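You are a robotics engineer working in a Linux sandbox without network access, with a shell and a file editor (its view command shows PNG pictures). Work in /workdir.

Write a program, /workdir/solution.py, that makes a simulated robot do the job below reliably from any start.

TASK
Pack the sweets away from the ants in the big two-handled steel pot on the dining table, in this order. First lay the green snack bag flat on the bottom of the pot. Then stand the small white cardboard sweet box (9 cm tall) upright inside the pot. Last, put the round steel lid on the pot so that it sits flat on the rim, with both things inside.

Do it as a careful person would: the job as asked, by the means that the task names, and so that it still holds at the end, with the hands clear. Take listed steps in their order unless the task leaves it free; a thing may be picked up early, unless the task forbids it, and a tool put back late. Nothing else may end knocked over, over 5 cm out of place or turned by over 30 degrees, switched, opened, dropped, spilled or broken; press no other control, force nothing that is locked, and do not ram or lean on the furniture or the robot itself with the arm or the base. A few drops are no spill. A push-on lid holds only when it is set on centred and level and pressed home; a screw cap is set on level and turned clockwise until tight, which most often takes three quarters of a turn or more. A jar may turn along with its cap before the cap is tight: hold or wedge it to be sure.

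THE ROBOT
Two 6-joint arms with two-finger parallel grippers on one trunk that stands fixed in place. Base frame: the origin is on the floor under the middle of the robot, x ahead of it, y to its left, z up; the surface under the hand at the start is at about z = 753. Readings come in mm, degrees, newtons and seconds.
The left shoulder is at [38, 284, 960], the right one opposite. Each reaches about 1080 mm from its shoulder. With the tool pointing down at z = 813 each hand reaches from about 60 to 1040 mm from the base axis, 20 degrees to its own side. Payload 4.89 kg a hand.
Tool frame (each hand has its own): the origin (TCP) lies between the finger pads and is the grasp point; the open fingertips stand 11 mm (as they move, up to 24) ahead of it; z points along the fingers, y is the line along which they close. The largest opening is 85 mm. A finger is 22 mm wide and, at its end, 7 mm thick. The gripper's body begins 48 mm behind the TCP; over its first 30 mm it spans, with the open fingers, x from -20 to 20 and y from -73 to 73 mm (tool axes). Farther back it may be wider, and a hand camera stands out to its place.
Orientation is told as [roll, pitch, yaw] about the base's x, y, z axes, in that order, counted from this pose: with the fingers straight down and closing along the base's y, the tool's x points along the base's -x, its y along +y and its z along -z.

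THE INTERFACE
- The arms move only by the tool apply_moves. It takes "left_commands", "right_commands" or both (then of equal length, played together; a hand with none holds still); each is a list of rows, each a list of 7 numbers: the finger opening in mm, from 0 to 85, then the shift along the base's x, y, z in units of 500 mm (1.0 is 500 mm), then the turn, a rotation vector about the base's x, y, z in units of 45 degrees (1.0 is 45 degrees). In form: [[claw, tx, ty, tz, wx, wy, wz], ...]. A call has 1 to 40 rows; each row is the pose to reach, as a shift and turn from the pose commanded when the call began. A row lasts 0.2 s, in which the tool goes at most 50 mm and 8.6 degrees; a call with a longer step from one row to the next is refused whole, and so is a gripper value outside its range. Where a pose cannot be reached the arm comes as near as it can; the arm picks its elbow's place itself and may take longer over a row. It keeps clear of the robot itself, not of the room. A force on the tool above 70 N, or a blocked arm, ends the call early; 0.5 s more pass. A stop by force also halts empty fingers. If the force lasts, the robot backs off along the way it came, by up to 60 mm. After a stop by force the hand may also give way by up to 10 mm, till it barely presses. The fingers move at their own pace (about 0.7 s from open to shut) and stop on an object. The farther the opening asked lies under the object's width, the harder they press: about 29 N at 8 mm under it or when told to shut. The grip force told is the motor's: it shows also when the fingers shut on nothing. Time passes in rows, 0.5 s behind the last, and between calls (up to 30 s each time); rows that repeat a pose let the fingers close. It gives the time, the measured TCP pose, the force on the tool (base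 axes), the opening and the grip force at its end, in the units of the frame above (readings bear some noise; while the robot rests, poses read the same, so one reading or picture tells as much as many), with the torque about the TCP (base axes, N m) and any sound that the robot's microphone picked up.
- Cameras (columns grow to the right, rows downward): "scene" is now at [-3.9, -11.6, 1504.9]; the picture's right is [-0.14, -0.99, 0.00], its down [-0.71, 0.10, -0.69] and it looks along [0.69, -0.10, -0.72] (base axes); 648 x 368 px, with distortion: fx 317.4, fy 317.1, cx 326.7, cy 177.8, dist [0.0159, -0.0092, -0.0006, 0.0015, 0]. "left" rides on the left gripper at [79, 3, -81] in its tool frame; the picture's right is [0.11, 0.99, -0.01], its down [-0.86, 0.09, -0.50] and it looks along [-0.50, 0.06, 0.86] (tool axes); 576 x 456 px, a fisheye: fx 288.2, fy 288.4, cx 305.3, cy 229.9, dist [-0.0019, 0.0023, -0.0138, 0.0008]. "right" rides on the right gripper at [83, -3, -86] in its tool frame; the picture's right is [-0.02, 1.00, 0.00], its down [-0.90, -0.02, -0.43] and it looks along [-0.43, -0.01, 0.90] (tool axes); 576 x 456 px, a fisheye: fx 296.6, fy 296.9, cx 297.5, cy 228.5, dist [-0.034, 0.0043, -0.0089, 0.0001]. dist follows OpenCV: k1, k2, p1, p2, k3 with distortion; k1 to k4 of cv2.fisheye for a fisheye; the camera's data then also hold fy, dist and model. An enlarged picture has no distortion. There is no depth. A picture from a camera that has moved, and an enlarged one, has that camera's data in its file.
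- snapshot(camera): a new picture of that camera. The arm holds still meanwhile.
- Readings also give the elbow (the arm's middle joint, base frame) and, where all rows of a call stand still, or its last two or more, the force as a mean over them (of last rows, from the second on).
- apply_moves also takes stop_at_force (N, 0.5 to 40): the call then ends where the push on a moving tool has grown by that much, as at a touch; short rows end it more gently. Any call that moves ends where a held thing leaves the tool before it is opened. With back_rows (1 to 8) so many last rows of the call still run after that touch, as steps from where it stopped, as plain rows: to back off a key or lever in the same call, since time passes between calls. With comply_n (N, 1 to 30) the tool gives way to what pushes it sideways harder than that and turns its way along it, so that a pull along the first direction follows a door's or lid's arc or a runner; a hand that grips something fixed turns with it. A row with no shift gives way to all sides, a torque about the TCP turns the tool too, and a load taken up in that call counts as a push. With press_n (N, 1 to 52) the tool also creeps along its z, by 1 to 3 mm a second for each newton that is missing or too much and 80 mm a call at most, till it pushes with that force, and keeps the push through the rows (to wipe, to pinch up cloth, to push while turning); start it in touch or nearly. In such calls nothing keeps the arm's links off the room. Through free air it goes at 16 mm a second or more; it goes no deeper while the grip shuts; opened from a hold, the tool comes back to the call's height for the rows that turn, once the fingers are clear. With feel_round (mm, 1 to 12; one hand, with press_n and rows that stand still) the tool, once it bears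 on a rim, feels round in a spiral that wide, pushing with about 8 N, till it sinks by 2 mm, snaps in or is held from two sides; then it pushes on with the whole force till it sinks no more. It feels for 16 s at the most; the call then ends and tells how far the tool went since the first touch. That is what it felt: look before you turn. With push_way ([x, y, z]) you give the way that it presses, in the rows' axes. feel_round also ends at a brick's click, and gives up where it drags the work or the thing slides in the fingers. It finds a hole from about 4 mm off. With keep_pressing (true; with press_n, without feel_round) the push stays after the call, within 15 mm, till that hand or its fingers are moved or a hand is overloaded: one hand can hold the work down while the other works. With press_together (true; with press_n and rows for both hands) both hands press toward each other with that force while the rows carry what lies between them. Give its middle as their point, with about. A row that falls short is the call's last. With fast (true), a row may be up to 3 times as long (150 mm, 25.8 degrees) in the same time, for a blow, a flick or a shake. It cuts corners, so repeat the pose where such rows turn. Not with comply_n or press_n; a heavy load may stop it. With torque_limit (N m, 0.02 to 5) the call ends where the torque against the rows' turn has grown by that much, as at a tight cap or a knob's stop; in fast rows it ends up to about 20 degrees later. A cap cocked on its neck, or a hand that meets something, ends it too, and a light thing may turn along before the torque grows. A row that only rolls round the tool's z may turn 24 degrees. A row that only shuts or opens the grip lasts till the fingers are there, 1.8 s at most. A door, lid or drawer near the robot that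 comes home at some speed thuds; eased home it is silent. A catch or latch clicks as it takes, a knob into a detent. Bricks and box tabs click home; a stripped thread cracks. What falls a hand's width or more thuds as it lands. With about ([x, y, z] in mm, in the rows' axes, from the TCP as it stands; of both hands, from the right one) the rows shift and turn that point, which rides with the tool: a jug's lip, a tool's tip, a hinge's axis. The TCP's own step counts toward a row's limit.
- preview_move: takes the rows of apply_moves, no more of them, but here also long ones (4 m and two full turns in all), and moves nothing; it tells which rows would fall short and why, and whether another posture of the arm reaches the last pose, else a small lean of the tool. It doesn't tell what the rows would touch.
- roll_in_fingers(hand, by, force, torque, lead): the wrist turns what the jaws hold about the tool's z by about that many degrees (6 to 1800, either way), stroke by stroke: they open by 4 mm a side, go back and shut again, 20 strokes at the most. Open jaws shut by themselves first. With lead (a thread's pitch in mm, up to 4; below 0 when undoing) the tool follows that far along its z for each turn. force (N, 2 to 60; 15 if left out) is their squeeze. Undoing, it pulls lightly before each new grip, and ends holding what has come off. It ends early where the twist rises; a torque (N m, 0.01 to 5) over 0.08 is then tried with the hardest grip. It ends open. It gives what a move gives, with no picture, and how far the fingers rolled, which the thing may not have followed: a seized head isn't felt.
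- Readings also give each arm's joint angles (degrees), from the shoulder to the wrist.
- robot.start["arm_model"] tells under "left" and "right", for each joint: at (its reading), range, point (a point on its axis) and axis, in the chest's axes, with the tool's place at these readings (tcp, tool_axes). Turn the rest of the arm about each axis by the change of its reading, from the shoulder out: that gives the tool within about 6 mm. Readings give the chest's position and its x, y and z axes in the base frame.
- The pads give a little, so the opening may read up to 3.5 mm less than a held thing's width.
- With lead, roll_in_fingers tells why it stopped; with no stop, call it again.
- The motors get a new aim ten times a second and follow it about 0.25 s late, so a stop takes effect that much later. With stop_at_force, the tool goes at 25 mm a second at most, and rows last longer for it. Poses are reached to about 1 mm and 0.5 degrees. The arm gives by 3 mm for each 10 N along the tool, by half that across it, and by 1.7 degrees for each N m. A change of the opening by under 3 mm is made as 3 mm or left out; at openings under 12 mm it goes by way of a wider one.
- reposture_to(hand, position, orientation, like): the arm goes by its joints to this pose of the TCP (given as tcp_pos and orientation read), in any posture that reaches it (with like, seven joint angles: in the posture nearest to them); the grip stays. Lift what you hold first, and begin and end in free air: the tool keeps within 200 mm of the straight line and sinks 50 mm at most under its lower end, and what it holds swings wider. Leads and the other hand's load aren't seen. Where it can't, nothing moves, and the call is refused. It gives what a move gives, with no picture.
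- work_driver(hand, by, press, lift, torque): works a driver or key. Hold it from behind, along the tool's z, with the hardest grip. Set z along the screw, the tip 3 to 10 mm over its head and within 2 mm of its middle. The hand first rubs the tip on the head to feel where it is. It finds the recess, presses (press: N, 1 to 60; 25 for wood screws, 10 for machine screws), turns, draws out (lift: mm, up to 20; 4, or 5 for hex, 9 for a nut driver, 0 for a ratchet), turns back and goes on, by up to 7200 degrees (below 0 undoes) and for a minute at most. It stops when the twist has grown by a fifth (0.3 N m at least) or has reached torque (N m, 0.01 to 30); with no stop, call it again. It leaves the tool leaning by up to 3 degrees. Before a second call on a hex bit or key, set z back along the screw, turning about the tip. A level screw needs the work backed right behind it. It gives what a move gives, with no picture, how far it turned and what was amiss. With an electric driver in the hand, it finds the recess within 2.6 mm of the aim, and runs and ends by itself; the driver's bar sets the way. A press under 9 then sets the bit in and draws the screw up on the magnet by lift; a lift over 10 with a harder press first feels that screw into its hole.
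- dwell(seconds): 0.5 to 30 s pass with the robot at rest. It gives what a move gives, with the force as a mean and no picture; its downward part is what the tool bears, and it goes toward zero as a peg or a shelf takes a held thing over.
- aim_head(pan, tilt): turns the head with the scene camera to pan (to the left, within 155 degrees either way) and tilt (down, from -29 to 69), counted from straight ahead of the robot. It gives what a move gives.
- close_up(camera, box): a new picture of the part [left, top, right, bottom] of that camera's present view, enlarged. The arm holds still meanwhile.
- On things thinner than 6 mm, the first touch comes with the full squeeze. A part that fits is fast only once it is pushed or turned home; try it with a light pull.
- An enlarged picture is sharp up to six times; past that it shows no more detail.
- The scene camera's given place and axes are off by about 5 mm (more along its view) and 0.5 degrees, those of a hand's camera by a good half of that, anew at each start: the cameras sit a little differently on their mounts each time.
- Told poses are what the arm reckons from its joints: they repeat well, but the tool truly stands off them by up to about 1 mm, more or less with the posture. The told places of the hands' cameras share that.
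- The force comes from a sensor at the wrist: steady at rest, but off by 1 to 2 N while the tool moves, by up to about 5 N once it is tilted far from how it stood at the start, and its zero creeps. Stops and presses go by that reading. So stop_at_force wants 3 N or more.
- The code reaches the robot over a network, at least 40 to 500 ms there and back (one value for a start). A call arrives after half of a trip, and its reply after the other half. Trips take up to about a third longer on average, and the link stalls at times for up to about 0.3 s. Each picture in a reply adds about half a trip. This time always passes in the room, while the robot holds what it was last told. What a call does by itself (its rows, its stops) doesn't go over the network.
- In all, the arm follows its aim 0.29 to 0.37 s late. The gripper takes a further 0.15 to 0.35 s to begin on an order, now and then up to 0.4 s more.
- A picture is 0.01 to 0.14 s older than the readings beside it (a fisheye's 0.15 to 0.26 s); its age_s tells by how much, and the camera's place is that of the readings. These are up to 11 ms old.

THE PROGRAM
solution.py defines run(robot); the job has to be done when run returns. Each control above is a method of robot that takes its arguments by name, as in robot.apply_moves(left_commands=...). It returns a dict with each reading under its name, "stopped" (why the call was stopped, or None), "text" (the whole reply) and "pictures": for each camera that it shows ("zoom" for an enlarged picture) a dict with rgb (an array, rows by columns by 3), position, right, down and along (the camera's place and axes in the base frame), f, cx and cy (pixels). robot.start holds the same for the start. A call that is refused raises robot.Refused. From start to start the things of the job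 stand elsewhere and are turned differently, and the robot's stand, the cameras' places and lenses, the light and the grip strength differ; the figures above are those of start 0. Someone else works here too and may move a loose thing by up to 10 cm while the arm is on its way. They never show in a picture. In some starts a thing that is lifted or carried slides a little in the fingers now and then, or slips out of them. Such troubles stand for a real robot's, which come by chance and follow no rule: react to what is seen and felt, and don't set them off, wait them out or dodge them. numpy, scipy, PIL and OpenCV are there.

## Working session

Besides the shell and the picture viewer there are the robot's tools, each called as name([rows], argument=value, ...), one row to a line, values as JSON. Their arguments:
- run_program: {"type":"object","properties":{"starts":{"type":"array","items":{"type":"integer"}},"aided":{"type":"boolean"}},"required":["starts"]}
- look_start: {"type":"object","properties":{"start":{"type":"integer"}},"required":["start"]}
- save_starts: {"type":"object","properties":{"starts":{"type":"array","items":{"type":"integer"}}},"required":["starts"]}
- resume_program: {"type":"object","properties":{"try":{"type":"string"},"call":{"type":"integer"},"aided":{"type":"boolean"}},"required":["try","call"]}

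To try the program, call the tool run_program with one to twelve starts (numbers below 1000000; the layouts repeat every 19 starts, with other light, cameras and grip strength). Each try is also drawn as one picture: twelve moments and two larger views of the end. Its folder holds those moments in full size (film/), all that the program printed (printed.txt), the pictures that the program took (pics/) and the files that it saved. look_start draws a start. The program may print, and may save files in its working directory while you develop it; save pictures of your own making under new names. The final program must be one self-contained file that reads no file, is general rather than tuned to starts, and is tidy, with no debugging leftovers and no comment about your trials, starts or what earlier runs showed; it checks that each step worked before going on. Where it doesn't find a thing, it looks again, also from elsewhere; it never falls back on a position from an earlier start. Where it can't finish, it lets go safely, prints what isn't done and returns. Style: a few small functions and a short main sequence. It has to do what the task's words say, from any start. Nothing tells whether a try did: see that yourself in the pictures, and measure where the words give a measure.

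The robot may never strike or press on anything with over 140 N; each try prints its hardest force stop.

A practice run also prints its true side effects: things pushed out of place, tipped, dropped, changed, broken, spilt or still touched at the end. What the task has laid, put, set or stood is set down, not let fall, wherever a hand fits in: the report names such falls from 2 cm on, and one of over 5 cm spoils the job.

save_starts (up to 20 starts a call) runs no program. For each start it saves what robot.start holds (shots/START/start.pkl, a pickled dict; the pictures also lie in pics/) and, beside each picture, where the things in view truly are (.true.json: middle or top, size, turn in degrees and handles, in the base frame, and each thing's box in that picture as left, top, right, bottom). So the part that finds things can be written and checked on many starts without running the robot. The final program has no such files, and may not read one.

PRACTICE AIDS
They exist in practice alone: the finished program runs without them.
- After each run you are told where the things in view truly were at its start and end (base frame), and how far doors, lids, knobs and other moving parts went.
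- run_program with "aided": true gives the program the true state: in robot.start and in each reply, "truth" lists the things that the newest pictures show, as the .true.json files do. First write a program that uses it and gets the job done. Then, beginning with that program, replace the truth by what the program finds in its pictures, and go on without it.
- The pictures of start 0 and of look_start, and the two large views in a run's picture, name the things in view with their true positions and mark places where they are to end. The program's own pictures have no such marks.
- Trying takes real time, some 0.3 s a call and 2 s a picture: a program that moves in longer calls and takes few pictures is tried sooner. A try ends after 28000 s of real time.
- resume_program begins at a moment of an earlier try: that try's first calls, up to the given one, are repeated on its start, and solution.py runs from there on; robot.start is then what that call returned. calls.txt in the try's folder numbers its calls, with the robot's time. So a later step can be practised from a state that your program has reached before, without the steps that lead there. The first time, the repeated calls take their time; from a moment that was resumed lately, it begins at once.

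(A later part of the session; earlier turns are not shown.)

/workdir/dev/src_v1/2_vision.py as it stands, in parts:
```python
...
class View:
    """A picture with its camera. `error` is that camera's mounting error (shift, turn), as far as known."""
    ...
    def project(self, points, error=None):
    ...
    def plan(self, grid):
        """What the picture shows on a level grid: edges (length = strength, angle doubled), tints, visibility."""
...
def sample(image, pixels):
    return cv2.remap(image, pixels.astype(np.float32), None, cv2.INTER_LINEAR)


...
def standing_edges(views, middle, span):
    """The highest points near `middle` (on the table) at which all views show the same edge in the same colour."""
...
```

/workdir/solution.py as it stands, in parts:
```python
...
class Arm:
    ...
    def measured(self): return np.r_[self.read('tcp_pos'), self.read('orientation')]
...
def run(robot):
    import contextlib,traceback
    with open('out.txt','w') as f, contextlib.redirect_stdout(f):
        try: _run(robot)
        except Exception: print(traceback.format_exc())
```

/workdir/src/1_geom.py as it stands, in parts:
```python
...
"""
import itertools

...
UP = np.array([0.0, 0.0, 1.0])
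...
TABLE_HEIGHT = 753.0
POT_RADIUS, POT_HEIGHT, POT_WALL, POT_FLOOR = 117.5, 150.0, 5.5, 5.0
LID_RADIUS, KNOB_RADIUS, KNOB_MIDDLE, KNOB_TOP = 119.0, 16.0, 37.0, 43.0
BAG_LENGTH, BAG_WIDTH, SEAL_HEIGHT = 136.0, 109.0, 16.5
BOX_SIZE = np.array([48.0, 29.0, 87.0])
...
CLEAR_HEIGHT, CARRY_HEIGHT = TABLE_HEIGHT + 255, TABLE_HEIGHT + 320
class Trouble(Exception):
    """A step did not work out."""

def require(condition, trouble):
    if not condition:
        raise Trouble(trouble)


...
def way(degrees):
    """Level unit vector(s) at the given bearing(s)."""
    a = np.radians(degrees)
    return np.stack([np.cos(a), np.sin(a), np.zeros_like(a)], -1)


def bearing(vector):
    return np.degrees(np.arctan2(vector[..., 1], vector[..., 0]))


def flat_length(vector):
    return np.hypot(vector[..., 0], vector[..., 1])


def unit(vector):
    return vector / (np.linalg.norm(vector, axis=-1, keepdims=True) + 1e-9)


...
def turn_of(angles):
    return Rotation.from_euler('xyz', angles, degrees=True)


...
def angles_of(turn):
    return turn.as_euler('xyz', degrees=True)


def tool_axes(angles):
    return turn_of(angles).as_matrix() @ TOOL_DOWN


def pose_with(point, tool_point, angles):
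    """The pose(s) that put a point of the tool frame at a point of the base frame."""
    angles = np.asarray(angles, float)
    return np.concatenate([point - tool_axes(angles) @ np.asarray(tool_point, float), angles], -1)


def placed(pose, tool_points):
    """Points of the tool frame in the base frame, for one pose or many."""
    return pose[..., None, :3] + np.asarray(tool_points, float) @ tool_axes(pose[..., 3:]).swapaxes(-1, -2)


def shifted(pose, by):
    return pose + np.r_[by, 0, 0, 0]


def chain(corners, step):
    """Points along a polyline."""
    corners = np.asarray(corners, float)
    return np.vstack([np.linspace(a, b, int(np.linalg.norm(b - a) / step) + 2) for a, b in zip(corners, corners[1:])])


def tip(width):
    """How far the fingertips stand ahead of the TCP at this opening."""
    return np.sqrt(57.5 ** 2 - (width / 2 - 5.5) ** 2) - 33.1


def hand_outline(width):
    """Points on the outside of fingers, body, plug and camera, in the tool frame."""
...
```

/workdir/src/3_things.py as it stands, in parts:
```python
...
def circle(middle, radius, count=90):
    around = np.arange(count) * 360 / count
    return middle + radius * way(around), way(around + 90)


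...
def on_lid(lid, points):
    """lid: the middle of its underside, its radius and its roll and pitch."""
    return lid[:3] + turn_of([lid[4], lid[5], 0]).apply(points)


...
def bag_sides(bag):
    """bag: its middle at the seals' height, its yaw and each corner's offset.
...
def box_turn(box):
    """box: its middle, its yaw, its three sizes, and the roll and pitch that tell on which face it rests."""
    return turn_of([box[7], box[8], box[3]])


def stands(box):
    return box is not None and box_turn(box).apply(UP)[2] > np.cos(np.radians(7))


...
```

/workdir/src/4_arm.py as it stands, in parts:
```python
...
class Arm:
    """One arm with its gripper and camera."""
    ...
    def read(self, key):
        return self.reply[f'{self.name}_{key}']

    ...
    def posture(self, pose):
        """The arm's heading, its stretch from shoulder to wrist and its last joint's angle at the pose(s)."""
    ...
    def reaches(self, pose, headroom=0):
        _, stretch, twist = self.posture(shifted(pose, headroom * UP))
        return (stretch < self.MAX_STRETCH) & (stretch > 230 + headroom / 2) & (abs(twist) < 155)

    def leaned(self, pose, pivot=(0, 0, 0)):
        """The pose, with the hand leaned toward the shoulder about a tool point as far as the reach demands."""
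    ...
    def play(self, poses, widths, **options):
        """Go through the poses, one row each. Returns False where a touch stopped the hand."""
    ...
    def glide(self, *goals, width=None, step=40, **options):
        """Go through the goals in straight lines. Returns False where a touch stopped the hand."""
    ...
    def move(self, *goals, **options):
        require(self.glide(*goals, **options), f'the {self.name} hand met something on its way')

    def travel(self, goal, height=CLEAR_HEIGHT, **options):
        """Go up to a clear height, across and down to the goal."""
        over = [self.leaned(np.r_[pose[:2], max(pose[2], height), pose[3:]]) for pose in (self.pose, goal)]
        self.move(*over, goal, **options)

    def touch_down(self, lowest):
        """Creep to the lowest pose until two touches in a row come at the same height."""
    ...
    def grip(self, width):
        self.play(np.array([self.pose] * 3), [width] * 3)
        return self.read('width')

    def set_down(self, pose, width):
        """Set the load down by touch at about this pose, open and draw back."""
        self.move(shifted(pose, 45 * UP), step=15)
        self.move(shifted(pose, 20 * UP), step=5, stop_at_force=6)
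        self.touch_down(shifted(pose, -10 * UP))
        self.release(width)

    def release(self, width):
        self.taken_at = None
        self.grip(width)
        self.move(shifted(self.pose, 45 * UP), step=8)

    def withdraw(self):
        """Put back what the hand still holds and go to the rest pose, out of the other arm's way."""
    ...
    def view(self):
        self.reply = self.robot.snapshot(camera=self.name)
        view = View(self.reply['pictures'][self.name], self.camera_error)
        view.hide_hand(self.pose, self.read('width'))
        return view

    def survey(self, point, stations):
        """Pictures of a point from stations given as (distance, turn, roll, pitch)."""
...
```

```bash
cd /workdir && cat > src/5_job.py <<'E'


# ---------------------------------------------------------------- looking around

AROUND = [(330, 0, 0, 0), (330, 0, 22, -5), (330, 0, 0, -28), (330, 0, -22, -5)]
INTO_POT = [(250, -50, 12, 0), (250, 50, -12, 0), (250, 0, 0, -12)]


class Job:
    """The robot and what it has seen. `bag`, `box` and `lid` are set only while they are in or on the pot."""

    def __init__(self, robot):
        self.robot, self.arms = robot, [Arm(robot, 'left'), Arm(robot, 'right')]
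        self.table, self.pan, self.overview = TABLE_HEIGHT, None, None
        self.pot = self.pot_from_head = self.bag = self.box = self.lid = None
        self.lid_place = self.free_place = None

    def on_table(self, thing):
        return np.r_[thing[:2], self.table]

    @property
    def floor(self):
        return self.on_table(self.pot) + POT_FLOOR * UP

    def nearest(self, thing):
        return min(self.arms, key=lambda arm: flat_length(thing[:3] - arm.base))

    def make_way(self, arm=None):
        """Withdraw every arm but the given one."""
        for other in self.arms:
            if other is not arm:
                other.withdraw()
        return arm

    def head_view(self, pan=0):
        if pan != self.pan:
            self.robot.aim_head(pan=pan, tilt=46)
            self.pan = pan
        return View(self.robot.close_up(camera='scene', box=[144, 58, 504, 268])['pictures']['zoom'], np.zeros(6))

    def leads(self, see, name):
        """Places worth a closer look: where the head camera sees the thing, then a search pattern."""
        for pan in (0, -25, 25):
            if pan:
                self.make_way()
            found = see([self.head_view(pan) if pan else self.overview], self.on_table(720 * way(pan)), 480)
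            if found is not None:
                yield self.on_table(found)
        yield from map(self.on_table, itertools.product((550, 780), (-400, -200, 0, 200)))
        raise Lost(f'the {name} was not found')

    def locate(self, see, name, height, stations=AROUND):
        """A thing's values, with the hand camera's views that show it."""
        for near in self.leads(see, name):
            for _ in range(2):
                views = self.make_way(self.nearest(near)).survey(near + height * UP, stations)
                found = see(views, near, 130)
                if found is None:
                    break
                if flat_length(found[:3] - near) < 60:
                    return found, views
                near = self.on_table(found)

    def calibrate(self, arm):
        """Find the table's height and the hand camera's mounting error from views of the lid."""
        stations = [(290, -85, 0, 0), (330, 0, 0, -25), (290, 85, 0, 0), (400, 0, 20 * arm.side, 12)]
        for near in self.leads(see_lid, 'lid'):
            arm.camera_error[:] = 0
            views = self.make_way(arm).survey(near, stations)
            guess = np.r_[match(views, near, 130, lid_shape)[0][1], LID_RADIUS, 0, 0]
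            lid, support = fit(views, lid_outline, guess, [20, 20, 15, 3, 0.02, 0.02], (12, 8, 4, 2, 2), calibrate=True)
            if support > 0.8:
                arm.table, self.lid_place = lid[2], lid[:3]
                self.table = np.mean([arm.table for arm in self.arms if arm.table])
                return

    def take_stock(self):
        """See where the pot stands and what is in it or on it."""
        self.make_way()
        self.overview = self.head_view()
        for arm in self.arms:
            if not arm.table:
                self.calibrate(arm)
        rim, views = self.locate(see_pot, 'pot', POT_HEIGHT, INTO_POT)
        self.lid = see_lid(views, rim[:3], 60) if stands(self.box) else None
        if self.lid is None:
            self.pot, self.pot_from_head = rim, see_pot([self.overview], self.on_table(rim), 130)
            self.bag = see_bag(views, self.floor, 70)
            self.box = see_box(views, self.floor, 100) if self.bag is not None else None

    def obstacles(self, views, thing):
        """Points on the upper edges of the pot and of what stands round a thing."""
        return np.vstack([standing_edges(views, self.on_table(thing), 200), circle(self.pot[:3], self.pot[3] - 2, 150)[0]])

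    def check_pot(self):
        """Make sure with the head camera that the pot still stands where it was measured."""
        if self.pot_from_head is not None:
            require(unmoved(self.head_view(), near_rim, self.pot_from_head, light=0.2), 'the pot is no longer where it was')


def unmoved(view, outline, thing, light=1.0):
    now, support = fit([view], outline, thing, [4, 4] + [0.3] * (len(thing) - 2), (5, 3), light)
    return support > 0.64 and flat_length(now - thing) < 6


def room(pose, width, obstacles):
    """How far the hand stays from the obstacles, sideways or above them."""
    gaps = placed(pose, hand_outline(width))[:, None] - obstacles
    return np.maximum(flat_length(gaps), gaps[..., 2]).min()


def room_in_pot(points, pot):
    """How far each set of points stays from the pot's wall and rim."""
    inside, above = pot[3] - POT_WALL - flat_length(points - pot[:3]), points[..., 2] - pot[2]
    return np.where(above < 0, inside, np.hypot(np.maximum(inside, 0), above)).min(-1)


def best_plan(plans, name):
    """The best of the plans, each of which begins with its merit."""
    plans = list(plans)
    require(plans, f'no hand can get at the {name} and bring it to the pot')
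    return max(plans, key=lambda plan: plan[0])[1:]


# ---------------------------------------------------------------- the bag

PINCH_WIDTH, PINCH_LEAN, PINCH_DEPTH = 32, 45, 8

# The fingertips' way into the pot: distance from its middle toward the shoulder, height over its floor, lean.
# The hanging bag's far end meets the floor by the far wall, then the held end is drawn back and down.
LAYING = [(5, 295, 38), (5, 145, 38), (-50, 138, 38), (-50, 119, 36), (-25, 106, 33), (-3, 88, 24), (13, 69, 14), (29, 42, 2)]


def pinch_pose(point, heading, flip, lean, width):
    """The pose with the lower fingertip at the point and the hand leaned toward the heading."""
    return pose_with(point, [0, flip * width / 2, tip(width)], [-flip * lean, 0, heading - 90 * flip])


def laying_path(job, arm, flip):
    heading, path = bearing(arm.base - job.floor), []
    for distance, height, lean in LAYING:
        pose = pinch_pose(job.floor + distance * way(heading) + height * UP, heading, flip, lean, 0)
        pose = arm.leaned(pose, [0, 0, tip(0)])
        path.append(shifted(pose, min(room_in_pot(placed(pose, hand_outline(0)), job.pot) - 6, 0) * way(heading)))
    return np.array(path)


def bag_plans(job, bag, obstacles):
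    """The ways to pinch one of the bag's seals. Over the lid, the leaning hand is sure to find room."""
    middles, _, normals = bag_sides(bag)
    for arm, end, flip in itertools.product(job.arms, (1, 3), (1, -1)):
        seal, outward = job.on_table(middles[end]), normals[end]
        grasp = pinch_pose(seal + 10 * outward + 6 * UP, bearing(outward), flip, PINCH_LEAN, PINCH_WIDTH)
        free = room(grasp, PINCH_WIDTH, obstacles)
        if free > 5 and arm.reaches(grasp, 110) and arm.reaches(laying_path(job, arm, flip)).all():
            merit = min(free, 40) + 15 * outward @ unit(job.lid_place - seal) + 15 * (arm is job.nearest(job.pot))
            yield merit - abs(arm.posture(grasp)[2]) / 50, arm, seal, outward, flip


def pinch_bag(arm, bag, seal, outward, flip):
    """Feel for the table beside the seal, slide one finger under the seal and close the other on it."""
    def pose(distance, height, width=PINCH_WIDTH):
        return pinch_pose(seal + distance * outward + height * UP, bearing(outward), flip, PINCH_LEAN, width)

    arm.travel(pose(10, 45), width=PINCH_WIDTH)
    require(unmoved(arm.view(), bag_outline, bag), 'the bag is no longer where it was')
    arm.move(pose(10, 12), step=5, stop_at_force=5)
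    arm.touch_down(pose(10, -6))
    height = arm.pose[2] - pose(10, 0)[2] + 2
    arm.move(pose(10, height))
    require(unmoved(arm.view(), bag_outline, bag), 'the bag is no longer where it was')
    arm.move(pose(-PINCH_DEPTH, height), step=4)
    widths = [26, 20, 14, 8, 0, 0, 0, 0]
    arm.play(np.array([pose(-PINCH_DEPTH, height + 7 * (1 - width / PINCH_WIDTH), width) for width in widths]), widths)
    arm.taken_at = arm.pose
    arm.move(shifted(arm.pose, 110 * UP - 30 * outward), step=12)


def holds_bag(arm):
    view = arm.view()
    ahead = placed(arm.pose, list(itertools.product([0], range(-16, 17, 2), range(34, 80, 4))))
    return (sample(view.tints, view.project(ahead)[None]) @ GREEN).mean() > 0.05


def lay_bag(job):
    """lay the bag flat in the pot"""
    bag, views = job.locate(see_bag, 'bag', SEAL_HEIGHT)
    job.free_place = job.on_table(bag)
    arm, seal, outward, flip = best_plan(bag_plans(job, bag, job.obstacles(views, bag)), 'bag')
    pinch_bag(job.make_way(arm), bag, seal, outward, flip)
    over, lowered, *laying = laying_path(job, arm, flip)
    arm.travel(over, over[2], step=30)
    if not holds_bag(arm):
        arm.taken_at = None
        raise Trouble('the bag is not in the fingers')
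    job.check_pot()
    arm.move(lowered, step=15)
    arm.move(*laying[:-1], step=5, stop_at_force=9)
    arm.glide(laying[-1], step=5, stop_at_force=9)
    arm.release(PINCH_WIDTH)


# ---------------------------------------------------------------- the box

GRIP_DEPTH = 12


def box_pose(top, turn, width, pitch, yaw):
    """The pose(s) that hold a box, turned so, by its top end; pitch and yaw are the hand's against the box."""
    hand = turn * turn_of(np.stack(np.broadcast_arrays(0, pitch, yaw), -1))
    return pose_with(top - turn.apply(GRIP_DEPTH * UP), [0, 0, tip(width) - 6], angles_of(hand))


def spot_in_pot(job, arm, size, pitch):
    """The pose with the most room in which to stand the box (width between the fingers, depth, height) beside the bag."""
    width, depth, height = size
    heading, radius, skew = (grid.ravel() for grid in np.meshgrid(range(0, 360, 8), range(56, 90, 3), [-15, 0, 15, 165, 180, 195]))
    feet = job.floor + radius[:, None] * way(heading)
    poses = box_pose(feet + height * UP, Rotation.identity(), width, pitch, heading + skew)
    reached = arm.reaches(poses, 60)
    if not reached.any():
        return -np.inf, None
    poses, feet = poses[reached], feet[reached]
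    ring = chain(np.array([(1, 1, 0), (1, -1, 0), (-1, -1, 0), (-1, 1, 0), (1, 1, 0)]) * [depth / 2, width / 2, 0], 12)
    soles = placed(np.c_[feet, poses[:, 3:] * UP], ring)
    middles, _, normals = bag_sides(job.bag)
    off_bag = (soles @ normals.T - (middles * normals).sum(1)).max(-1).min(-1)
    hands = placed(poses, hand_outline(width + 10))
    free = np.minimum.reduce([off_bag, room_in_pot(soles, job.pot), room_in_pot(hands, job.pot)])
    return free.max(), poses[free.argmax()]


def box_plans(job, box, obstacles):
    """The ways to take the box. One that lies, or is hemmed in, is first stood where the bag was."""
    turn = box_turn(box)
    top = box[:3] + turn.apply(box[6] / 2 * UP)
    obstacles = obstacles[(abs(turn.inv().apply((obstacles - box[:3]) * [1, 1, 0])) > box[4:7] / 2 + 11).any(1)]
    stood_free = stands(box) and flat_length(box[:3] - job.free_place) < 30
    for arm, across, pitch in itertools.product(job.arms, (0, 1), [-65, -55, -45, *range(-32, 33, 8)]):
        width, depth = box[4 + across], box[5 - across]
        in_pot, spot = spot_in_pot(job, arm, (width, depth, box[6]), pitch) if pitch > -45 else (-np.inf, None)
        outside = box_pose(job.free_place + box[6] * UP, Rotation.identity(), width, pitch, bearing(job.free_place))
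        for yaw in (90 - 90 * across, 270 - 90 * across):
            grasp = box_pose(top, turn, width, pitch, yaw)
            free = room(grasp, width + 18, obstacles) - 4
            if free > 1 and tool_axes(grasp[3:])[2, 2] < -0.65 and arm.reaches(grasp, 80):
                ease = min(free, 40) / 20 - abs(pitch) / 20 - abs(arm.posture(grasp)[2]) / 200 + (arm is job.nearest(box))
                if in_pot > 0:
                    yield min(free, in_pot, 15) + ease, arm, width, grasp, spot
                if not stood_free and arm.reaches(outside, 60):
                    yield min(free, 15) / 2 - 7 + ease, arm, width, grasp, outside


def take(arm, name, outline, thing, grasp, width, squeeze):
    """Go down round a thing that is so wide, making sure that it is still there, grip it and lift it."""
    arm.travel(shifted(grasp, 35 * UP), width=width + 18)
    require(unmoved(arm.view(), outline, thing), f'the {name} is no longer where it was')
    arm.move(grasp, step=5, stop_at_force=5)
    require(unmoved(arm.view(), outline, thing), f'the {name} is no longer where it was')
    if abs(arm.grip(width - squeeze) - width) > squeeze - 1.5:
        arm.release(width + 18)
        raise Trouble(f'the {name} is not in the fingers')
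    arm.taken_at = grasp
    arm.move(shifted(grasp, 25 * UP), step=8)


def stand_box(job):
    """stand the box upright in the pot"""
    if job.box is None:
        box, views = job.locate(see_box, 'box', BOX_SIZE[2])
        obstacles = job.obstacles(views, box)
    else:
        box, obstacles = job.box, circle(job.pot[:3], job.pot[3] - POT_WALL, 150)[0]
    arm, width, grasp, spot = best_plan(box_plans(job, box, obstacles), 'box')
    take(job.make_way(arm), 'box', box_outline, box, grasp, width, 7)
    arm.travel(arm.leaned(shifted(spot, 180 * UP), [0, 0, 60]), CARRY_HEIGHT, step=30)
    job.check_pot()
    arm.set_down(spot, width + 10)


# ---------------------------------------------------------------- the lid

LID_HOVER = 50


def lid_plans(job, lid):
    def pose(lid):
        turn = turn_of([lid[4], lid[5], 0]) * turn_of([0, pitch, bearing(lid[:3] - arm.base)])
        return pose_with(on_lid(lid, KNOB_MIDDLE * UP), [0, 0, 9], angles_of(turn))

    for arm, pitch in itertools.product(job.arms, range(0, -40, -3)):
        grasp, seat = pose(lid), pose(np.r_[job.pot, 0, 0])
        if arm.reaches(grasp, 60) and arm.reaches(seat, LID_HOVER + 15) and arm.reaches(grasp, seat[2] - grasp[2] + LID_HOVER + 15):
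            yield pitch + (arm is job.nearest(job.pot)), arm, grasp, seat


def lid_sits(job):
    return job.lid is not None and flat_length(job.lid[:3] - job.pot[:3]) < 4.5 and np.hypot(*job.lid[4:]) < 2.5


def put_lid(job):
    """put the lid flat on the pot's rim"""
    lid = job.lid if job.lid is not None else job.locate(see_lid, 'lid', 0)[0]
    arm, grasp, seat = best_plan(lid_plans(job, lid), 'lid')
    take(job.make_way(arm), 'lid', lid_outline, lid, grasp, 2 * KNOB_RADIUS, 12)
    arm.travel(shifted(seat, LID_HOVER * UP), seat[2] + LID_HOVER, step=25)
    job.check_pot()
    arm.set_down(seat, 70)


# ---------------------------------------------------------------- the job

def steps_left(job):
    done = {lay_bag: job.bag is not None, stand_box: stands(job.box), put_lid: lid_sits(job)}
    return [step for step in done if not done[step]]


def run(robot):
    job = Job(robot)
    for rounds_left in reversed(range(14)):
        try:
            job.take_stock()
            if not steps_left(job) or not rounds_left:
                break
            steps_left(job)[0](job)
        except (Trouble, robot.Refused) as trouble:
            print(f'Trouble: {trouble}.')
            if isinstance(trouble, Lost):
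                break
    for arm in job.arms:
        with contextlib.suppress(Trouble, robot.Refused):
            arm.withdraw()
    print('Not done: ' + '; '.join(step.__doc__ for step in steps_left(job)) if steps_left(job) else 'Done.')
E
python - <<'E'
s=open('src/1_geom.py').read()
s=s.replace('import itertools','import contextlib\nimport itertools')
s=s.replace('''def require(''','''class Lost(Trouble):
    """A thing was searched for everywhere in vain."""


def require(''')
open('src/1_geom.py','w').write(s)
s=open('src/4_arm.py').read()
s=s.replace("self.move(shifted(self.pose, 45 * UP), step=8)","self.move(shifted(self.pose, 55 * UP), step=8)")
open('src/4_arm.py','w').write(s)
E
cat > dev/trace.py <<'E'


# ================= DEV TRACE (appended for practice only)
import json, traceback
_LOG=[]; _J={}
def _t(): return round(max(a.reply['t'] for a in _J['job'].arms))
def _f(x): return None if x is None else np.round(x,1).tolist()
_vi=View.__init__
def _vinit(self,picture,error):
    _vi(self,picture,error); self.n=len(_LOG)
    cv2.imwrite(f'v{self.n:02d}.png',picture['rgb'][...,::-1])
    _LOG.append(dict(pic={k:(v.tolist() if hasattr(v,'tolist') else v) for k,v in picture.items() if k!='rgb'},err=error,pose=None))
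View.__init__=_vinit
_hh=View.hide_hand
def _hide(self,pose,width): _hh(self,pose,width); _LOG[self.n].update(pose=pose.tolist(),width=width)
View.hide_hand=_hide
_S=[]
_fit=fit
def fit(*a,**k):
    r=_fit(*a,**k); _S.append(round(float(r[1]),2)); _J['fit']=r[0]
    if k.get('calibrate'): print(_t(),'cal',_f(r[0]),_S[-1],_f(a[0][0].error))
    return r
_match=match
def match(*a,**k):
    r=_match(*a,**k); _S.append('m%.2f'%r[0][0]); return r
def _wrap_see(f):
    def g(views,near,span):
        _S.clear(); r=f(views,near,span); print(_t(),f.__name__,'v%d+%d'%(views[0].n,len(views)),_f(r),*_S)
        _J['calls'].append((f.__name__,[v.n for v in views],_f(near),span)); return r
    return g
see_pot,see_lid,see_bag,see_box=map(_wrap_see,(see_pot,see_lid,see_bag,see_box))
_un=unmoved
def unmoved(view,outline,thing,**k):
    r=_un(view,outline,thing,**k); print(_t(),'unmoved',outline.__name__,'v%d'%view.n,r,_S[-1],_f((_J['fit']-thing)[:2])); return r
_bp=best_plan
def best_plan(plans,name):
    plans=list(plans); r=_bp(plans,name); print(_t(),'plan',name,round(max(p[0] for p in plans),1),r[0].name,*[np.round(x).astype(int).tolist() for x in r[1:]]); return r
_play=Arm.play
def _pl(self,poses,widths,**o):
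    try: return _play(self,poses,widths,**o)
    finally:
        if self.reply.get('stopped'): print(_t(),'STOP',self.name,'left',_f((self.pose-poses[-1])[:3]),_f(self.read('ft_force')),'' if 'stop_at_force' in o else self.reply['stopped'])
        elif 'reach' in self.reply.get('text',''): print(_t(),'REACH',_f(poses[-1]),_f(self.pose),[l[:200] for l in self.reply['text'].split('\n') if 'reach' in l])
        if 'heard' in self.reply.get('text',''): print(_t(),[l[:200] for l in self.reply['text'].split('\n') if 'heard' in l])
Arm.play=_pl
_gr=Arm.grip
def _grip(self,w): r=_gr(self,w); print(_t(),'grip',_f(w),r,self.read('finger_force')); return r
Arm.grip=_grip
_ji=Job.__init__
def _jinit(self,robot): _ji(self,robot); _J['job']=self
Job.__init__=_jinit
_run=run
def run(robot):
    _J['calls']=[]
    with open('out.txt','w') as f, contextlib.redirect_stdout(f):
        try: _run(robot)
        except Exception: print(traceback.format_exc())
    json.dump(dict(views=_LOG,calls=_J['calls']),open('log2.json','w'),default=lambda a:a.tolist())
    print(*[l for l in open('out.txt') if not l[0].isdigit()],sep='',end='')
E
cat > dev/mk.sh <<'E'
cd /workdir; cat src/[1-5]*.py "$@" > solution.py; python -c "import ast;ast.parse(open('solution.py').read())"; wc -l solution.py
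E
sh dev/mk.sh dev/trace.py
cat > dev/t_plan.py <<'E'
import glob,json,pickle,time,types
for f in sorted(glob.glob('/workdir/src/[1-5]*.py')): exec(open(f).read())
np.set_printoptions(precision=0,suppress=True,linewidth=220,legacy='1.25')
for k in range(19):
    st=pickle.load(open(f'shots/{k}/start.pkl','rb')); T={}
    for f in glob.glob(f'shots/{k}/**/*.true.json',recursive=True):
        d=json.load(open(f)); d=d if isinstance(d,list) else d.get('things',d)
        for t in d: T[t['name']]=t
    job=Job(types.SimpleNamespace(start=st)); p=T['stock pot']; job.table=p['foot_top_z'][0]; job.pot=np.r_[p['centre'][:2],job.table+150,117.5]
    arm=job.nearest(job.pot); P=laying_path(job,arm,1)
    lid=np.r_[T['pot lid']['centre'][:2],job.table,119,0,0]; a,g,s=best_plan(lid_plans(job,lid),'lid')
    print(k,job.pot[:2],arm.name,arm.posture(P)[1].max().round(),room_in_pot(placed(P,hand_outline(0)),job.pot),np.degrees(np.arccos(-tool_axes(P[:,3:])[:,2,2])),a.name,s[4].round())
E
python dev/t_plan.py
```

```text
946 solution.py
0 [852.  -3.] right 755.0 [173.  34.  55.  50.  36.  22.  18.   5.] [38. 38. 38. 36. 33. 24. 14.  2.] right -9.0
1 [827. 100.] left 691.0 [173.  34.  55.  50.  36.  22.  18.   5.] [38. 38. 38. 36. 33. 24. 14.  2.] left 0.0
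2 [826.  51.] left 709.0 [173.  34.  55.  50.  36.  22.  18.   5.] [38. 38. 38. 36. 33. 24. 14.  2.] left 0.0
3 [781. 158.] left 627.0 [173.  34.  55.  50.  36.  22.  18.   5.] [38. 38. 38. 36. 33. 24. 14.  2.] left 0.0
4 [871. 129.] left 720.0 [173.  34.  55.  50.  36.  22.  18.   5.] [38. 38. 38. 36. 33. 24. 14.  2.] left -3.0
5 [ 889. -115.] right 743.0 [173.  34.  55.  50.  36.  22.  18.   5.] [38. 38. 38. 36. 33. 24. 14.  2.] right -6.0
6 [901.  41.] left 782.0 [173.  34.  55.  50.  36.  22.  18.   5.] [38. 38. 38. 36. 33. 24. 14.  2.] left -15.0
7 [806. -58.] right 689.0 [173.  34.  55.  50.  36.  22.  18.   5.] [38. 38. 38. 36. 33. 24. 14.  2.] right 0.0
8 [864. -37.] right 749.0 [173.  34.  55.  50.  36.  22.  18.   5.] [38. 38. 38. 36. 33. 24. 14.  2.] right -9.0
9 [898.  76.] left 766.0 [173.  34.  55.  50.  36.  22.  18.   5.] [38. 38. 38. 36. 33. 24. 14.  2.] left -12.0
10 [875.   8.] left 772.0 [173.  34.  55.  50.  36.  22.  18.   5.] [38. 38. 38. 36. 33. 24. 14.  2.] left -12.0
11 [ 813. -151.] right 659.0 [173.  34.  55.  50.  36.  22.  18.   5.] [38. 38. 38. 36. 33. 24. 14.  2.] right 0.0
12 [800.  57.] left 682.0 [173.  34.  55.  50.  36.  22.  18.   5.] [38. 38. 38. 36. 33. 24. 14.  2.] left 0.0
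13 [809. -72.] right 684.0 [173.  34.  55.  50.  36.  22.  18.   5.] [38. 38. 38. 36. 33. 24. 14.  2.] right 0.0
14 [815. 142.] left 664.0 [173.  34.  55.  50.  36.  22.  18.   5.] [38. 38. 38. 36. 33. 24. 14.  2.] left 0.0
15 [850.  25.] left 742.0 [173.  34.  55.  50.  36.  22.  18.   5.] [38. 38. 38. 36. 33. 24. 14.  2.] left -6.0
16 [826.  90.] left 692.0 [173.  34.  55.  50.  36.  22.  18.   5.] [38. 38. 38. 36. 33. 24. 14.  2.] left 0.0
17 [802. -86.] right 673.0 [173.  34.  55.  50.  36.  22.  18.   5.] [38. 38. 38. 36. 33. 24. 14.  2.] right 0.0
18 [910. 166.] left 747.0 [173.  34.  55.  50.  36.  22.  18.   5.] [38. 38. 38. 36. 33. 24. 14.  2.] left -9.0
```

run_program(starts=[1,5,6])

```text
start 1: the program ran to its end; ended at 13 s after 6 calls; force stops 0; side effects: none; picture: runs/011_start1/film.png
truly, at the start (base frame, mm): coconut candy bag middle [521.0, -56.0, 770.0]; sweet box middle [508.0, -229.0, 798.0], turned 106.0 degrees; pot lid middle [558.0, 191.0, 778.0], turned 83.0 degrees; stock pot middle [827.0, 100.0, 831.0], turned 105.0 degrees; vitamin tub middle [672.0, -245.0, 933.0], turned 105.0 degrees; milk powder tin middle [673.0, -250.0, 835.0], turned 105.0 degrees; tea box middle [507.0, -334.0, 796.0], turned 103.0 degrees; small glass middle [565.0, -402.0, 799.0], turned 53.0 degrees; tea glass middle [760.0, -123.0, 811.0], turned 82.0 degrees
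truly, at the end (base frame, mm): coconut candy bag middle [521.0, -56.0, 770.0]; sweet box middle [508.0, -229.0, 798.0], turned 106.0 degrees; pot lid middle [558.0, 191.0, 778.0], turned 83.0 degrees; stock pot middle [827.0, 100.0, 831.0], turned 105.0 degrees; tea glass middle [760.0, -123.0, 811.0], turned 82.0 degrees; tea box middle [507.0, -334.0, 796.0], turned 103.0 degrees; small glass middle [565.0, -402.0, 799.0], turned 53.0 degrees; vitamin tub middle [672.0, -245.0, 933.0], turned 105.0 degrees
Traceback (most recent call last):
  File "solution.py", line 943, in run
    try: _run(robot)
         ~~~~^^^^^^^
  File "solution.py", line 876, in run
    job.take_stock()
    ~~~~~~~~~~~~~~^^
  File "solution.py", line 637, in take_stock
    self.calibrate(arm)
    ~~~~~~~~~~~~~~^^^^^
  File "solution.py", line 623, in calibrate
    views = self.make_way(arm).survey(near, stations)
  File "solution.py", line 553, in survey
    views.append(self.view())
                 ~~~~~~~~~^^
  File "solution.py", line 543, in view
    view.hide_hand(self.pose, self.read('width'))
                   ^^^^^^^^^
  File "solution.py", line 437, in pose
    return np.r_[self.read('tcp_pos'), self.read('orientation')]
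                 ~~~~~~~~~^^^^^^^^^^^
  File "solution.py", line 433, in read
    return self.reply[f'{self.name}_{key}']
           ~~~~~~~~~~^^^^^^^^^^^^^^^^^^^^^^
KeyError: 'left_tcp_pos'

start 5: the program ran to its end; ended at 11 s after 6 calls; force stops 0; side effects: none; picture: runs/011_start5/film.png
truly, at the start (base frame, mm): coconut candy bag middle [566.0, -221.0, 767.0]; sweet box middle [581.0, -338.0, 796.0], turned -152.0 degrees; pot lid middle [634.0, 24.0, 775.0], turned 87.0 degrees; stock pot middle [889.0, -115.0, 828.0], turned 94.0 degrees; vitamin tub middle [747.0, -453.0, 933.0], turned 46.0 degrees; tea box middle [499.0, -487.0, 794.0], turned 76.0 degrees
truly, at the end (base frame, mm): coconut candy bag middle [566.0, -221.0, 767.0]; sweet box middle [581.0, -338.0, 796.0], turned -152.0 degrees; pot lid middle [634.0, 24.0, 775.0], turned 87.0 degrees; stock pot middle [889.0, -115.0, 828.0], turned 94.0 degrees; tea box middle [499.0, -487.0, 794.0], turned 76.0 degrees; small glass middle [494.0, -558.0, 796.0], turned 71.0 degrees; vitamin tub middle [747.0, -453.0, 933.0], turned 46.0 degrees
Traceback (most recent call last):
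  File "solution.py", line 943, in run
    try: _run(robot)
         ~~~~^^^^^^^
  File "solution.py", line 876, in run
    job.take_stock()
    ~~~~~~~~~~~~~~^^
  File "solution.py", line 637, in take_stock
    self.calibrate(arm)
    ~~~~~~~~~~~~~~^^^^^
  File "solution.py", line 623, in calibrate
    views = self.make_way(arm).survey(near, stations)
  File "solution.py", line 553, in survey
    views.append(self.view())
                 ~~~~~~~~~^^
  File "solution.py", line 543, in view
    view.hide_hand(self.pose, self.read('width'))
                   ^^^^^^^^^
  File "solution.py", line 437, in pose
    return np.r_[self.read('tcp_pos'), self.read('orientation')]
                 ~~~~~~~~~^^^^^^^^^^^
  File "solution.py", line 433, in read
    return self.reply[f'{self.name}_{key}']
           ~~~~~~~~~~^^^^^^^^^^^^^^^^^^^^^^
KeyError: 'left_tcp_pos'

start 6: the program ran to its end; ended at 12 s after 6 calls; force stops 0; side effects: none; picture: runs/011_start6/film.png
truly, at the start (base frame, mm): coconut candy bag middle [592.0, -93.0, 765.0]; sweet box middle [602.0, -301.0, 796.0], turned 155.0 degrees; pot lid middle [644.0, 152.0, 773.0], turned 108.0 degrees; stock pot middle [901.0, 41.0, 826.0], turned 74.0 degrees; vitamin tub middle [725.0, -321.0, 924.0], turned 88.0 degrees; tea box middle [556.0, -370.0, 794.0], turned 94.0 degrees; milk powder tin middle [724.0, -326.0, 828.0], turned 88.0 degrees; small glass middle [562.0, -436.0, 794.0], turned 78.0 degrees
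truly, at the end (base frame, mm): coconut candy bag middle [592.0, -93.0, 765.0]; sweet box middle [602.0, -301.0, 796.0], turned 155.0 degrees; pot lid middle [644.0, 152.0, 773.0], turned 108.0 degrees; stock pot middle [901.0, 41.0, 826.0], turned 74.0 degrees; small glass middle [562.0, -436.0, 794.0], turned 78.0 degrees; tea box middle [556.0, -370.0, 794.0], turned 94.0 degrees; vitamin tub middle [725.0, -321.0, 924.0], turned 88.0 degrees
Traceback (most recent call last):
  File "solution.py", line 943, in run
    try: _run(robot)
         ~~~~^^^^^^^
  File "solution.py", line 876, in run
    job.take_stock()
    ~~~~~~~~~~~~~~^^
  File "solution.py", line 637, in take_stock
    self.calibrate(arm)
    ~~~~~~~~~~~~~~^^^^^
  File "solution.py", line 623, in calibrate
    views = self.make_way(arm).survey(near, stations)
  File "solution.py", line 553, in survey
    views.append(self.view())
                 ~~~~~~~~~^^
  File "solution.py", line 543, in view
    view.hide_hand(self.pose, self.read('width'))
                   ^^^^^^^^^
  File "solution.py", line 437, in pose
    return np.r_[self.read('tcp_pos'), self.read('orientation')]
                 ~~~~~~~~~^^^^^^^^^^^
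  File "solution.py", line 433, in read
    return self.reply[f'{self.name}_{key}']
           ~~~~~~~~~~^^^^^^^^^^^^^^^^^^^^^^
KeyError: 'left_tcp_pos'
```

```bash
cd /workdir && python - <<'E'
s=open('src/4_arm.py').read()
s=s.replace("""        self.reply = self.robot.snapshot(camera=self.name)
        view = View(self.reply['pictures'][self.name], self.camera_error)
""","""        view = View(self.robot.snapshot(camera=self.name)['pictures'][self.name], self.camera_error)
""")
open('src/4_arm.py','w').write(s)
E
sh dev/mk.sh dev/trace.py
```

```text
945 solution.py
```

run_program(starts=[1,5,6])

```text
start 1: the program ran to its end; ended at 326 s after 127 calls; force stops 0; side effects: none; picture: runs/012_start1/film.png
truly, at the start (base frame, mm): coconut candy bag middle [521.0, -56.0, 770.0]; sweet box middle [508.0, -229.0, 798.0], turned 106.0 degrees; pot lid middle [558.0, 191.0, 778.0], turned 83.0 degrees; stock pot middle [827.0, 100.0, 831.0], turned 105.0 degrees; vitamin tub middle [672.0, -245.0, 933.0], turned 105.0 degrees; milk powder tin middle [673.0, -250.0, 835.0], turned 105.0 degrees; tea box middle [507.0, -334.0, 796.0], turned 103.0 degrees; small glass middle [565.0, -402.0, 799.0], turned 53.0 degrees; tea glass middle [760.0, -123.0, 811.0], turned 82.0 degrees
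truly, at the end (base frame, mm): pot lid middle [827.0, 99.0, 928.0], turned 85.0 degrees; stock pot middle [827.0, 100.0, 831.0], turned 105.0 degrees; tea box middle [507.0, -334.0, 796.0], turned 103.0 degrees; small glass middle [565.0, -402.0, 799.0], turned 53.0 degrees; vitamin tub middle [672.0, -245.0, 933.0], turned 105.0 degrees
Done.

start 5: the program ran to its end; ended at 302 s after 142 calls; force stops 0; side effects: none; picture: runs/012_start5/film.png
truly, at the start (base frame, mm): coconut candy bag middle [566.0, -221.0, 767.0]; sweet box middle [581.0, -338.0, 796.0], turned -152.0 degrees; pot lid middle [634.0, 24.0, 775.0], turned 87.0 degrees; stock pot middle [889.0, -115.0, 828.0], turned 94.0 degrees; vitamin tub middle [747.0, -453.0, 933.0], turned 46.0 degrees; tea box middle [499.0, -487.0, 794.0], turned 76.0 degrees
truly, at the end (base frame, mm): pot lid middle [889.0, -116.0, 925.0], turned 73.0 degrees; stock pot middle [889.0, -115.0, 828.0], turned 94.0 degrees; tea box middle [499.0, -487.0, 794.0], turned 76.0 degrees; small glass middle [494.0, -558.0, 796.0], turned 71.0 degrees; vitamin tub middle [747.0, -453.0, 933.0], turned 46.0 degrees
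Trouble: the lid is no longer where it was.
Done.

start 6: the program ran to its end; ended at 337 s after 142 calls; force stops 0; side effects: none; picture: runs/012_start6/film.png
truly, at the start (base frame, mm): coconut candy bag middle [592.0, -93.0, 765.0]; sweet box middle [602.0, -301.0, 796.0], turned 155.0 degrees; pot lid middle [644.0, 152.0, 773.0], turned 108.0 degrees; stock pot middle [901.0, 41.0, 826.0], turned 74.0 degrees; vitamin tub middle [725.0, -321.0, 924.0], turned 88.0 degrees; tea box middle [556.0, -370.0, 794.0], turned 94.0 degrees; milk powder tin middle [724.0, -326.0, 828.0], turned 88.0 degrees; small glass middle [562.0, -436.0, 794.0], turned 78.0 degrees
truly, at the end (base frame, mm): pot lid middle [902.0, 41.0, 923.0], turned 108.0 degrees; stock pot middle [901.0, 41.0, 826.0], turned 74.0 degrees; small glass middle [562.0, -436.0, 794.0], turned 78.0 degrees; tea box middle [556.0, -370.0, 794.0], turned 94.0 degrees; vitamin tub middle [725.0, -321.0, 924.0], turned 88.0 degrees
Trouble: no hand can get at the box and bring it to the pot.
Trouble: no hand can get at the box and bring it to the pot.
Done.
```

```bash
cd /workdir && sed 's/, /,/g; s/\.0\b//g' runs/012_start6/out.txt | cut -c1-200; sed 's/, /,/g; s/\.0\b//g' runs/012_start5/out.txt | grep -v see_ | cut -c1-200
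```

```text
6 see_lid v0+1 [638.9,155.4,753,117.9,-0,0] m1.19 0.94 0.81
25 cal [643.1,152.5,751.4,119.6,0,0] 0.98 [-1.4,-3.2,-1.5,0.1,0.1,0.1]
25 see_lid v0+1 [640.2,155.8,751.3,118.1,-0,0] m1.18 0.95 0.77
49 cal [643.6,151.8,751.1,119.3,-0,0] 0.98 [1.9,-2.6,-4.8,-0,0.1,-0]
49 see_pot v0+1 [897,47.7,901.2,117.7] m1.01 0.72
67 see_pot v9+3 [901.4,40.7,901.3,118.3] m1.19 0.96
67 see_pot v0+1 [897,47.8,901.2,117.6] m1.01 0.72
67 see_bag v9+3 None m0.58 0.16
67 see_bag v0+1 [589.7,-88.4,767.8,93,0.7,3.5,0.6,3.4,-0.6,-4.5,-0.6,-2.4] m2.12 1
84 see_bag v12+4 [591.4,-93.4,767,91.7,0.2,2.7,-0.1,3,-0.2,-3.2,0.1,-2.6] m2.17 0.92
84 plan bag 68.8 left [589,-25,751] [0,1,0] 1
95 unmoved bag_outline v16 True 0.97 [0.8,2]
102 STOP left left [0.3,0.5,9.4] [-0.4,2,1.2] 
103 STOP left left [0.3,0.2,9.4] [-0.3,2.5,0.9] 
104 unmoved bag_outline v17 True 0.93 [0.4,2]
116 unmoved near_rim v19 True 0.82 [-0.2,-0]
131 grip 32 32.3 0.1
139 see_pot v20+1 [897.2,47.7,901.2,117.6] m1.01 0.73
152 see_pot v21+3 [901.3,40.7,901.1,118.3] m1.23 0.96
152 see_pot v20+1 [897.3,47.7,901.2,117.7] m1.02 0.72
152 see_bag v21+3 [925,35.7,772.7,164.2,-2.1,1,0.1,2.6,1.8,-1.1,0.2,-2.5] m2.05 0.82
152 see_box v21+3 [956.8,22.8,780.5,73.1,47.7,29.9,91.7,0,90.9] m0.99 0.46 0.59 m0.85 0.47 0.44 m1.26 0.65 0.32
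Trouble: no hand can get at the box and bring it to the pot.
161 see_pot v24+1 [897.1,47.8,901.2,117.6] m1.01 0.7
174 see_pot v25+3 [901.4,40.9,901.3,118.2] m1.23 0.96
174 see_pot v24+1 [897.1,47.9,901.2,117.6] m1.02 0.71
174 see_bag v25+3 [925,35.7,772.7,164.3,-2,0.7,0,2.8,1.8,-1.4,0.2,-2.2] m2.05 0.83
174 see_box v25+3 [957,22.6,780.4,73.1,47.7,29.7,90.5,0,91.1] m1.00 0.46 0.58 m0.86 0.4 0.33 m1.28 0.64 0.31
Trouble: no hand can get at the box and bring it to the pot.
182 see_pot v28+1 [897.2,47.8,901.2,117.7] m1.01 0.73
195 see_pot v29+3 [901.8,40.6,901.1,118.4] m1.23 0.96
195 see_pot v28+1 [897.4,47.8,901.2,117.7] m1.02 0.73
195 see_bag v29+3 [925.2,35.5,772.6,164.3,-2,0.6,-0.1,3.1,1.9,-1.6,0.2,-2.1] m2.05 0.83
195 see_box v29+3 None m0.98 0.44 0.55 m0.84 0.43 0.38 m1.27 0.61 0.32
195 see_box v28+1 [603.5,-296.3,794.8,155.1,48.3,29.6,87.2,-0,0] m1.49 1 0.67 m0.87 0.32 0.33 m1.23 0.89 0.53
214 see_box v32+4 [600.7,-301.5,795.8,154.8,49.7,28.4,89,0.2,-0.2] m1.42 0.95 0.53 m0.65 0.28 0.39 m0.69 0.3 0.35
214 plan box 3.1 right 28 [599,-300,846,0,-8,-25] [830,56,851,0,-8,-12]
222 unmoved box_outline v36 True 1 [0.5,-0.4]
225 unmoved box_outline v37 True 1 [0.3,-0.4]
228 grip 21.4 29.1 21.1
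235 unmoved near_rim v38 True 0.89 [-0.1,0.1]
247 STOP right left [0.2,-0.4,10.3] [0.9,-0.5,0.2] 
248 STOP right left [0,0,10.1] [0.5,-0.7,0.2] 
250 grip 38.4 38.1 0
258 see_pot v39+1 [897.2,47.8,901.2,117.6] m1.01 0.74
270 see_pot v40+3 [901.6,40.5,901.1,118.4] m1.23 0.97
270 see_pot v39+1 [897.2,47.8,901.2,117.6] m1.02 0.73
270 see_bag v40+3 [925.1,35.5,772.7,164.3,-1.9,1.1,-0.1,2.6,1.7,-1.1,0.3,-2.6] m1.93 0.8
270 see_box v40+3 [832.6,55.8,799.5,168.2,49.5,28.2,86.3,-0.4,0.5] m1.37 0.84 0.44 m0.85 0.47 0.35 m1.27 0.65 0.48
270 see_lid v39+1 [640.4,155.9,751.2,118.1,-0,0] m1.18 0.94 0.78
283 see_lid v43+4 [643.4,152.2,750.7,119.9,0.1,0.3] m1.15 0.95 0.82
283 plan lid -14 left [641,153,796,0,-15,-25] [899,41,947,0,-15,-24]
286 unmoved lid_outline v47 True 0.85 [0.6,-0.1]
289 unmoved lid_outline v48 True 0.87 [0.5,-0]
291 grip 20 31.7 22.2
298 unmoved near_rim v49 True 0.9 [-0.5,-0.5]
308 STOP left left [-0.5,-0.3,9.4] [-0.6,0,-3.2] 
310 STOP left left [-0.4,0.1,9.4] [-0.4,0.4,-3.2] 
312 grip 70 70.1 0.1
319 see_pot v50+1 [900.9,48.1,901.2,119.4] m1.04 0.84
332 see_pot v51+3 [902.7,39.9,901.4,121.5] m0.70 0.95
332 see_lid v51+3 [901.5,40.7,900.9,120,-0.1,-0.2] m1.07 0.97 0.79
Done.
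24 cal [633.6,23.2,754,119.5,-0,0] 0.97 [0.1,0.4,4.3,0,0.5,-0]
46 cal [634.1,22.8,753.6,120.1,-0,0] 0.97 [0.8,0.7,0.1,-0.6,0.4,-0.2]
68 plan bag 68.6 right [572,-154,754] [0,1,0] 1
73 unmoved bag_outline v16 True 0.93 [0.4,0.6]
78 STOP right left [-0.7,0.1,9] [1,-0.3,0.3] 
80 STOP right left [-0.5,0.3,8.9] [1.4,-0.5,0.4] 
81 unmoved bag_outline v17 True 0.83 [0.7,-0.1]
95 unmoved near_rim v19 True 0.88 [-0.7,-0.6]
109 grip 32 32 0
141 plan box 14.7 right 48 [583,-344,842,0,16,-62] [821,-142,847,0,16,20]
151 unmoved box_outline v28 True 1 [0,-0.2]
153 unmoved box_outline v29 True 1 [-0.4,-0.1]
156 grip 41.3 46.8 23.9
163 unmoved near_rim v30 True 0.91 [-0.7,-0.1]
174 STOP right left [-0.4,0.2,10.6] [1.6,0.4,-0.4] 
176 STOP right left [0.6,0.2,10.4] [1.1,0.9,-0.3] 
178 grip 58.3 58.8 0
214 plan lid -5 right [634,22,799,0,-6,38] [889,-117,950,0,-6,20]
223 unmoved lid_outline v39 False 0.06 [0.9,0.8]
Trouble: the lid is no longer where it was.
252 plan lid -5 right [617,-48,799,0,-6,34] [889,-117,950,0,-6,20]
255 unmoved lid_outline v48 True 0.92 [-0.4,0]
257 unmoved lid_outline v49 True 0.89 [-0.1,-0.2]
259 grip 20 31.6 43.4
266 unmoved near_rim v50 True 0.87 [-1.4,-1.9]
275 STOP right left [-0.4,0,8.9] [0.3,-0.7,-2.9] 
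277 STOP right left [-0.2,-0.1,8.9] [-0.3,-0.4,-2.3] 
279 grip 70 70.8 0.1
Done.
```

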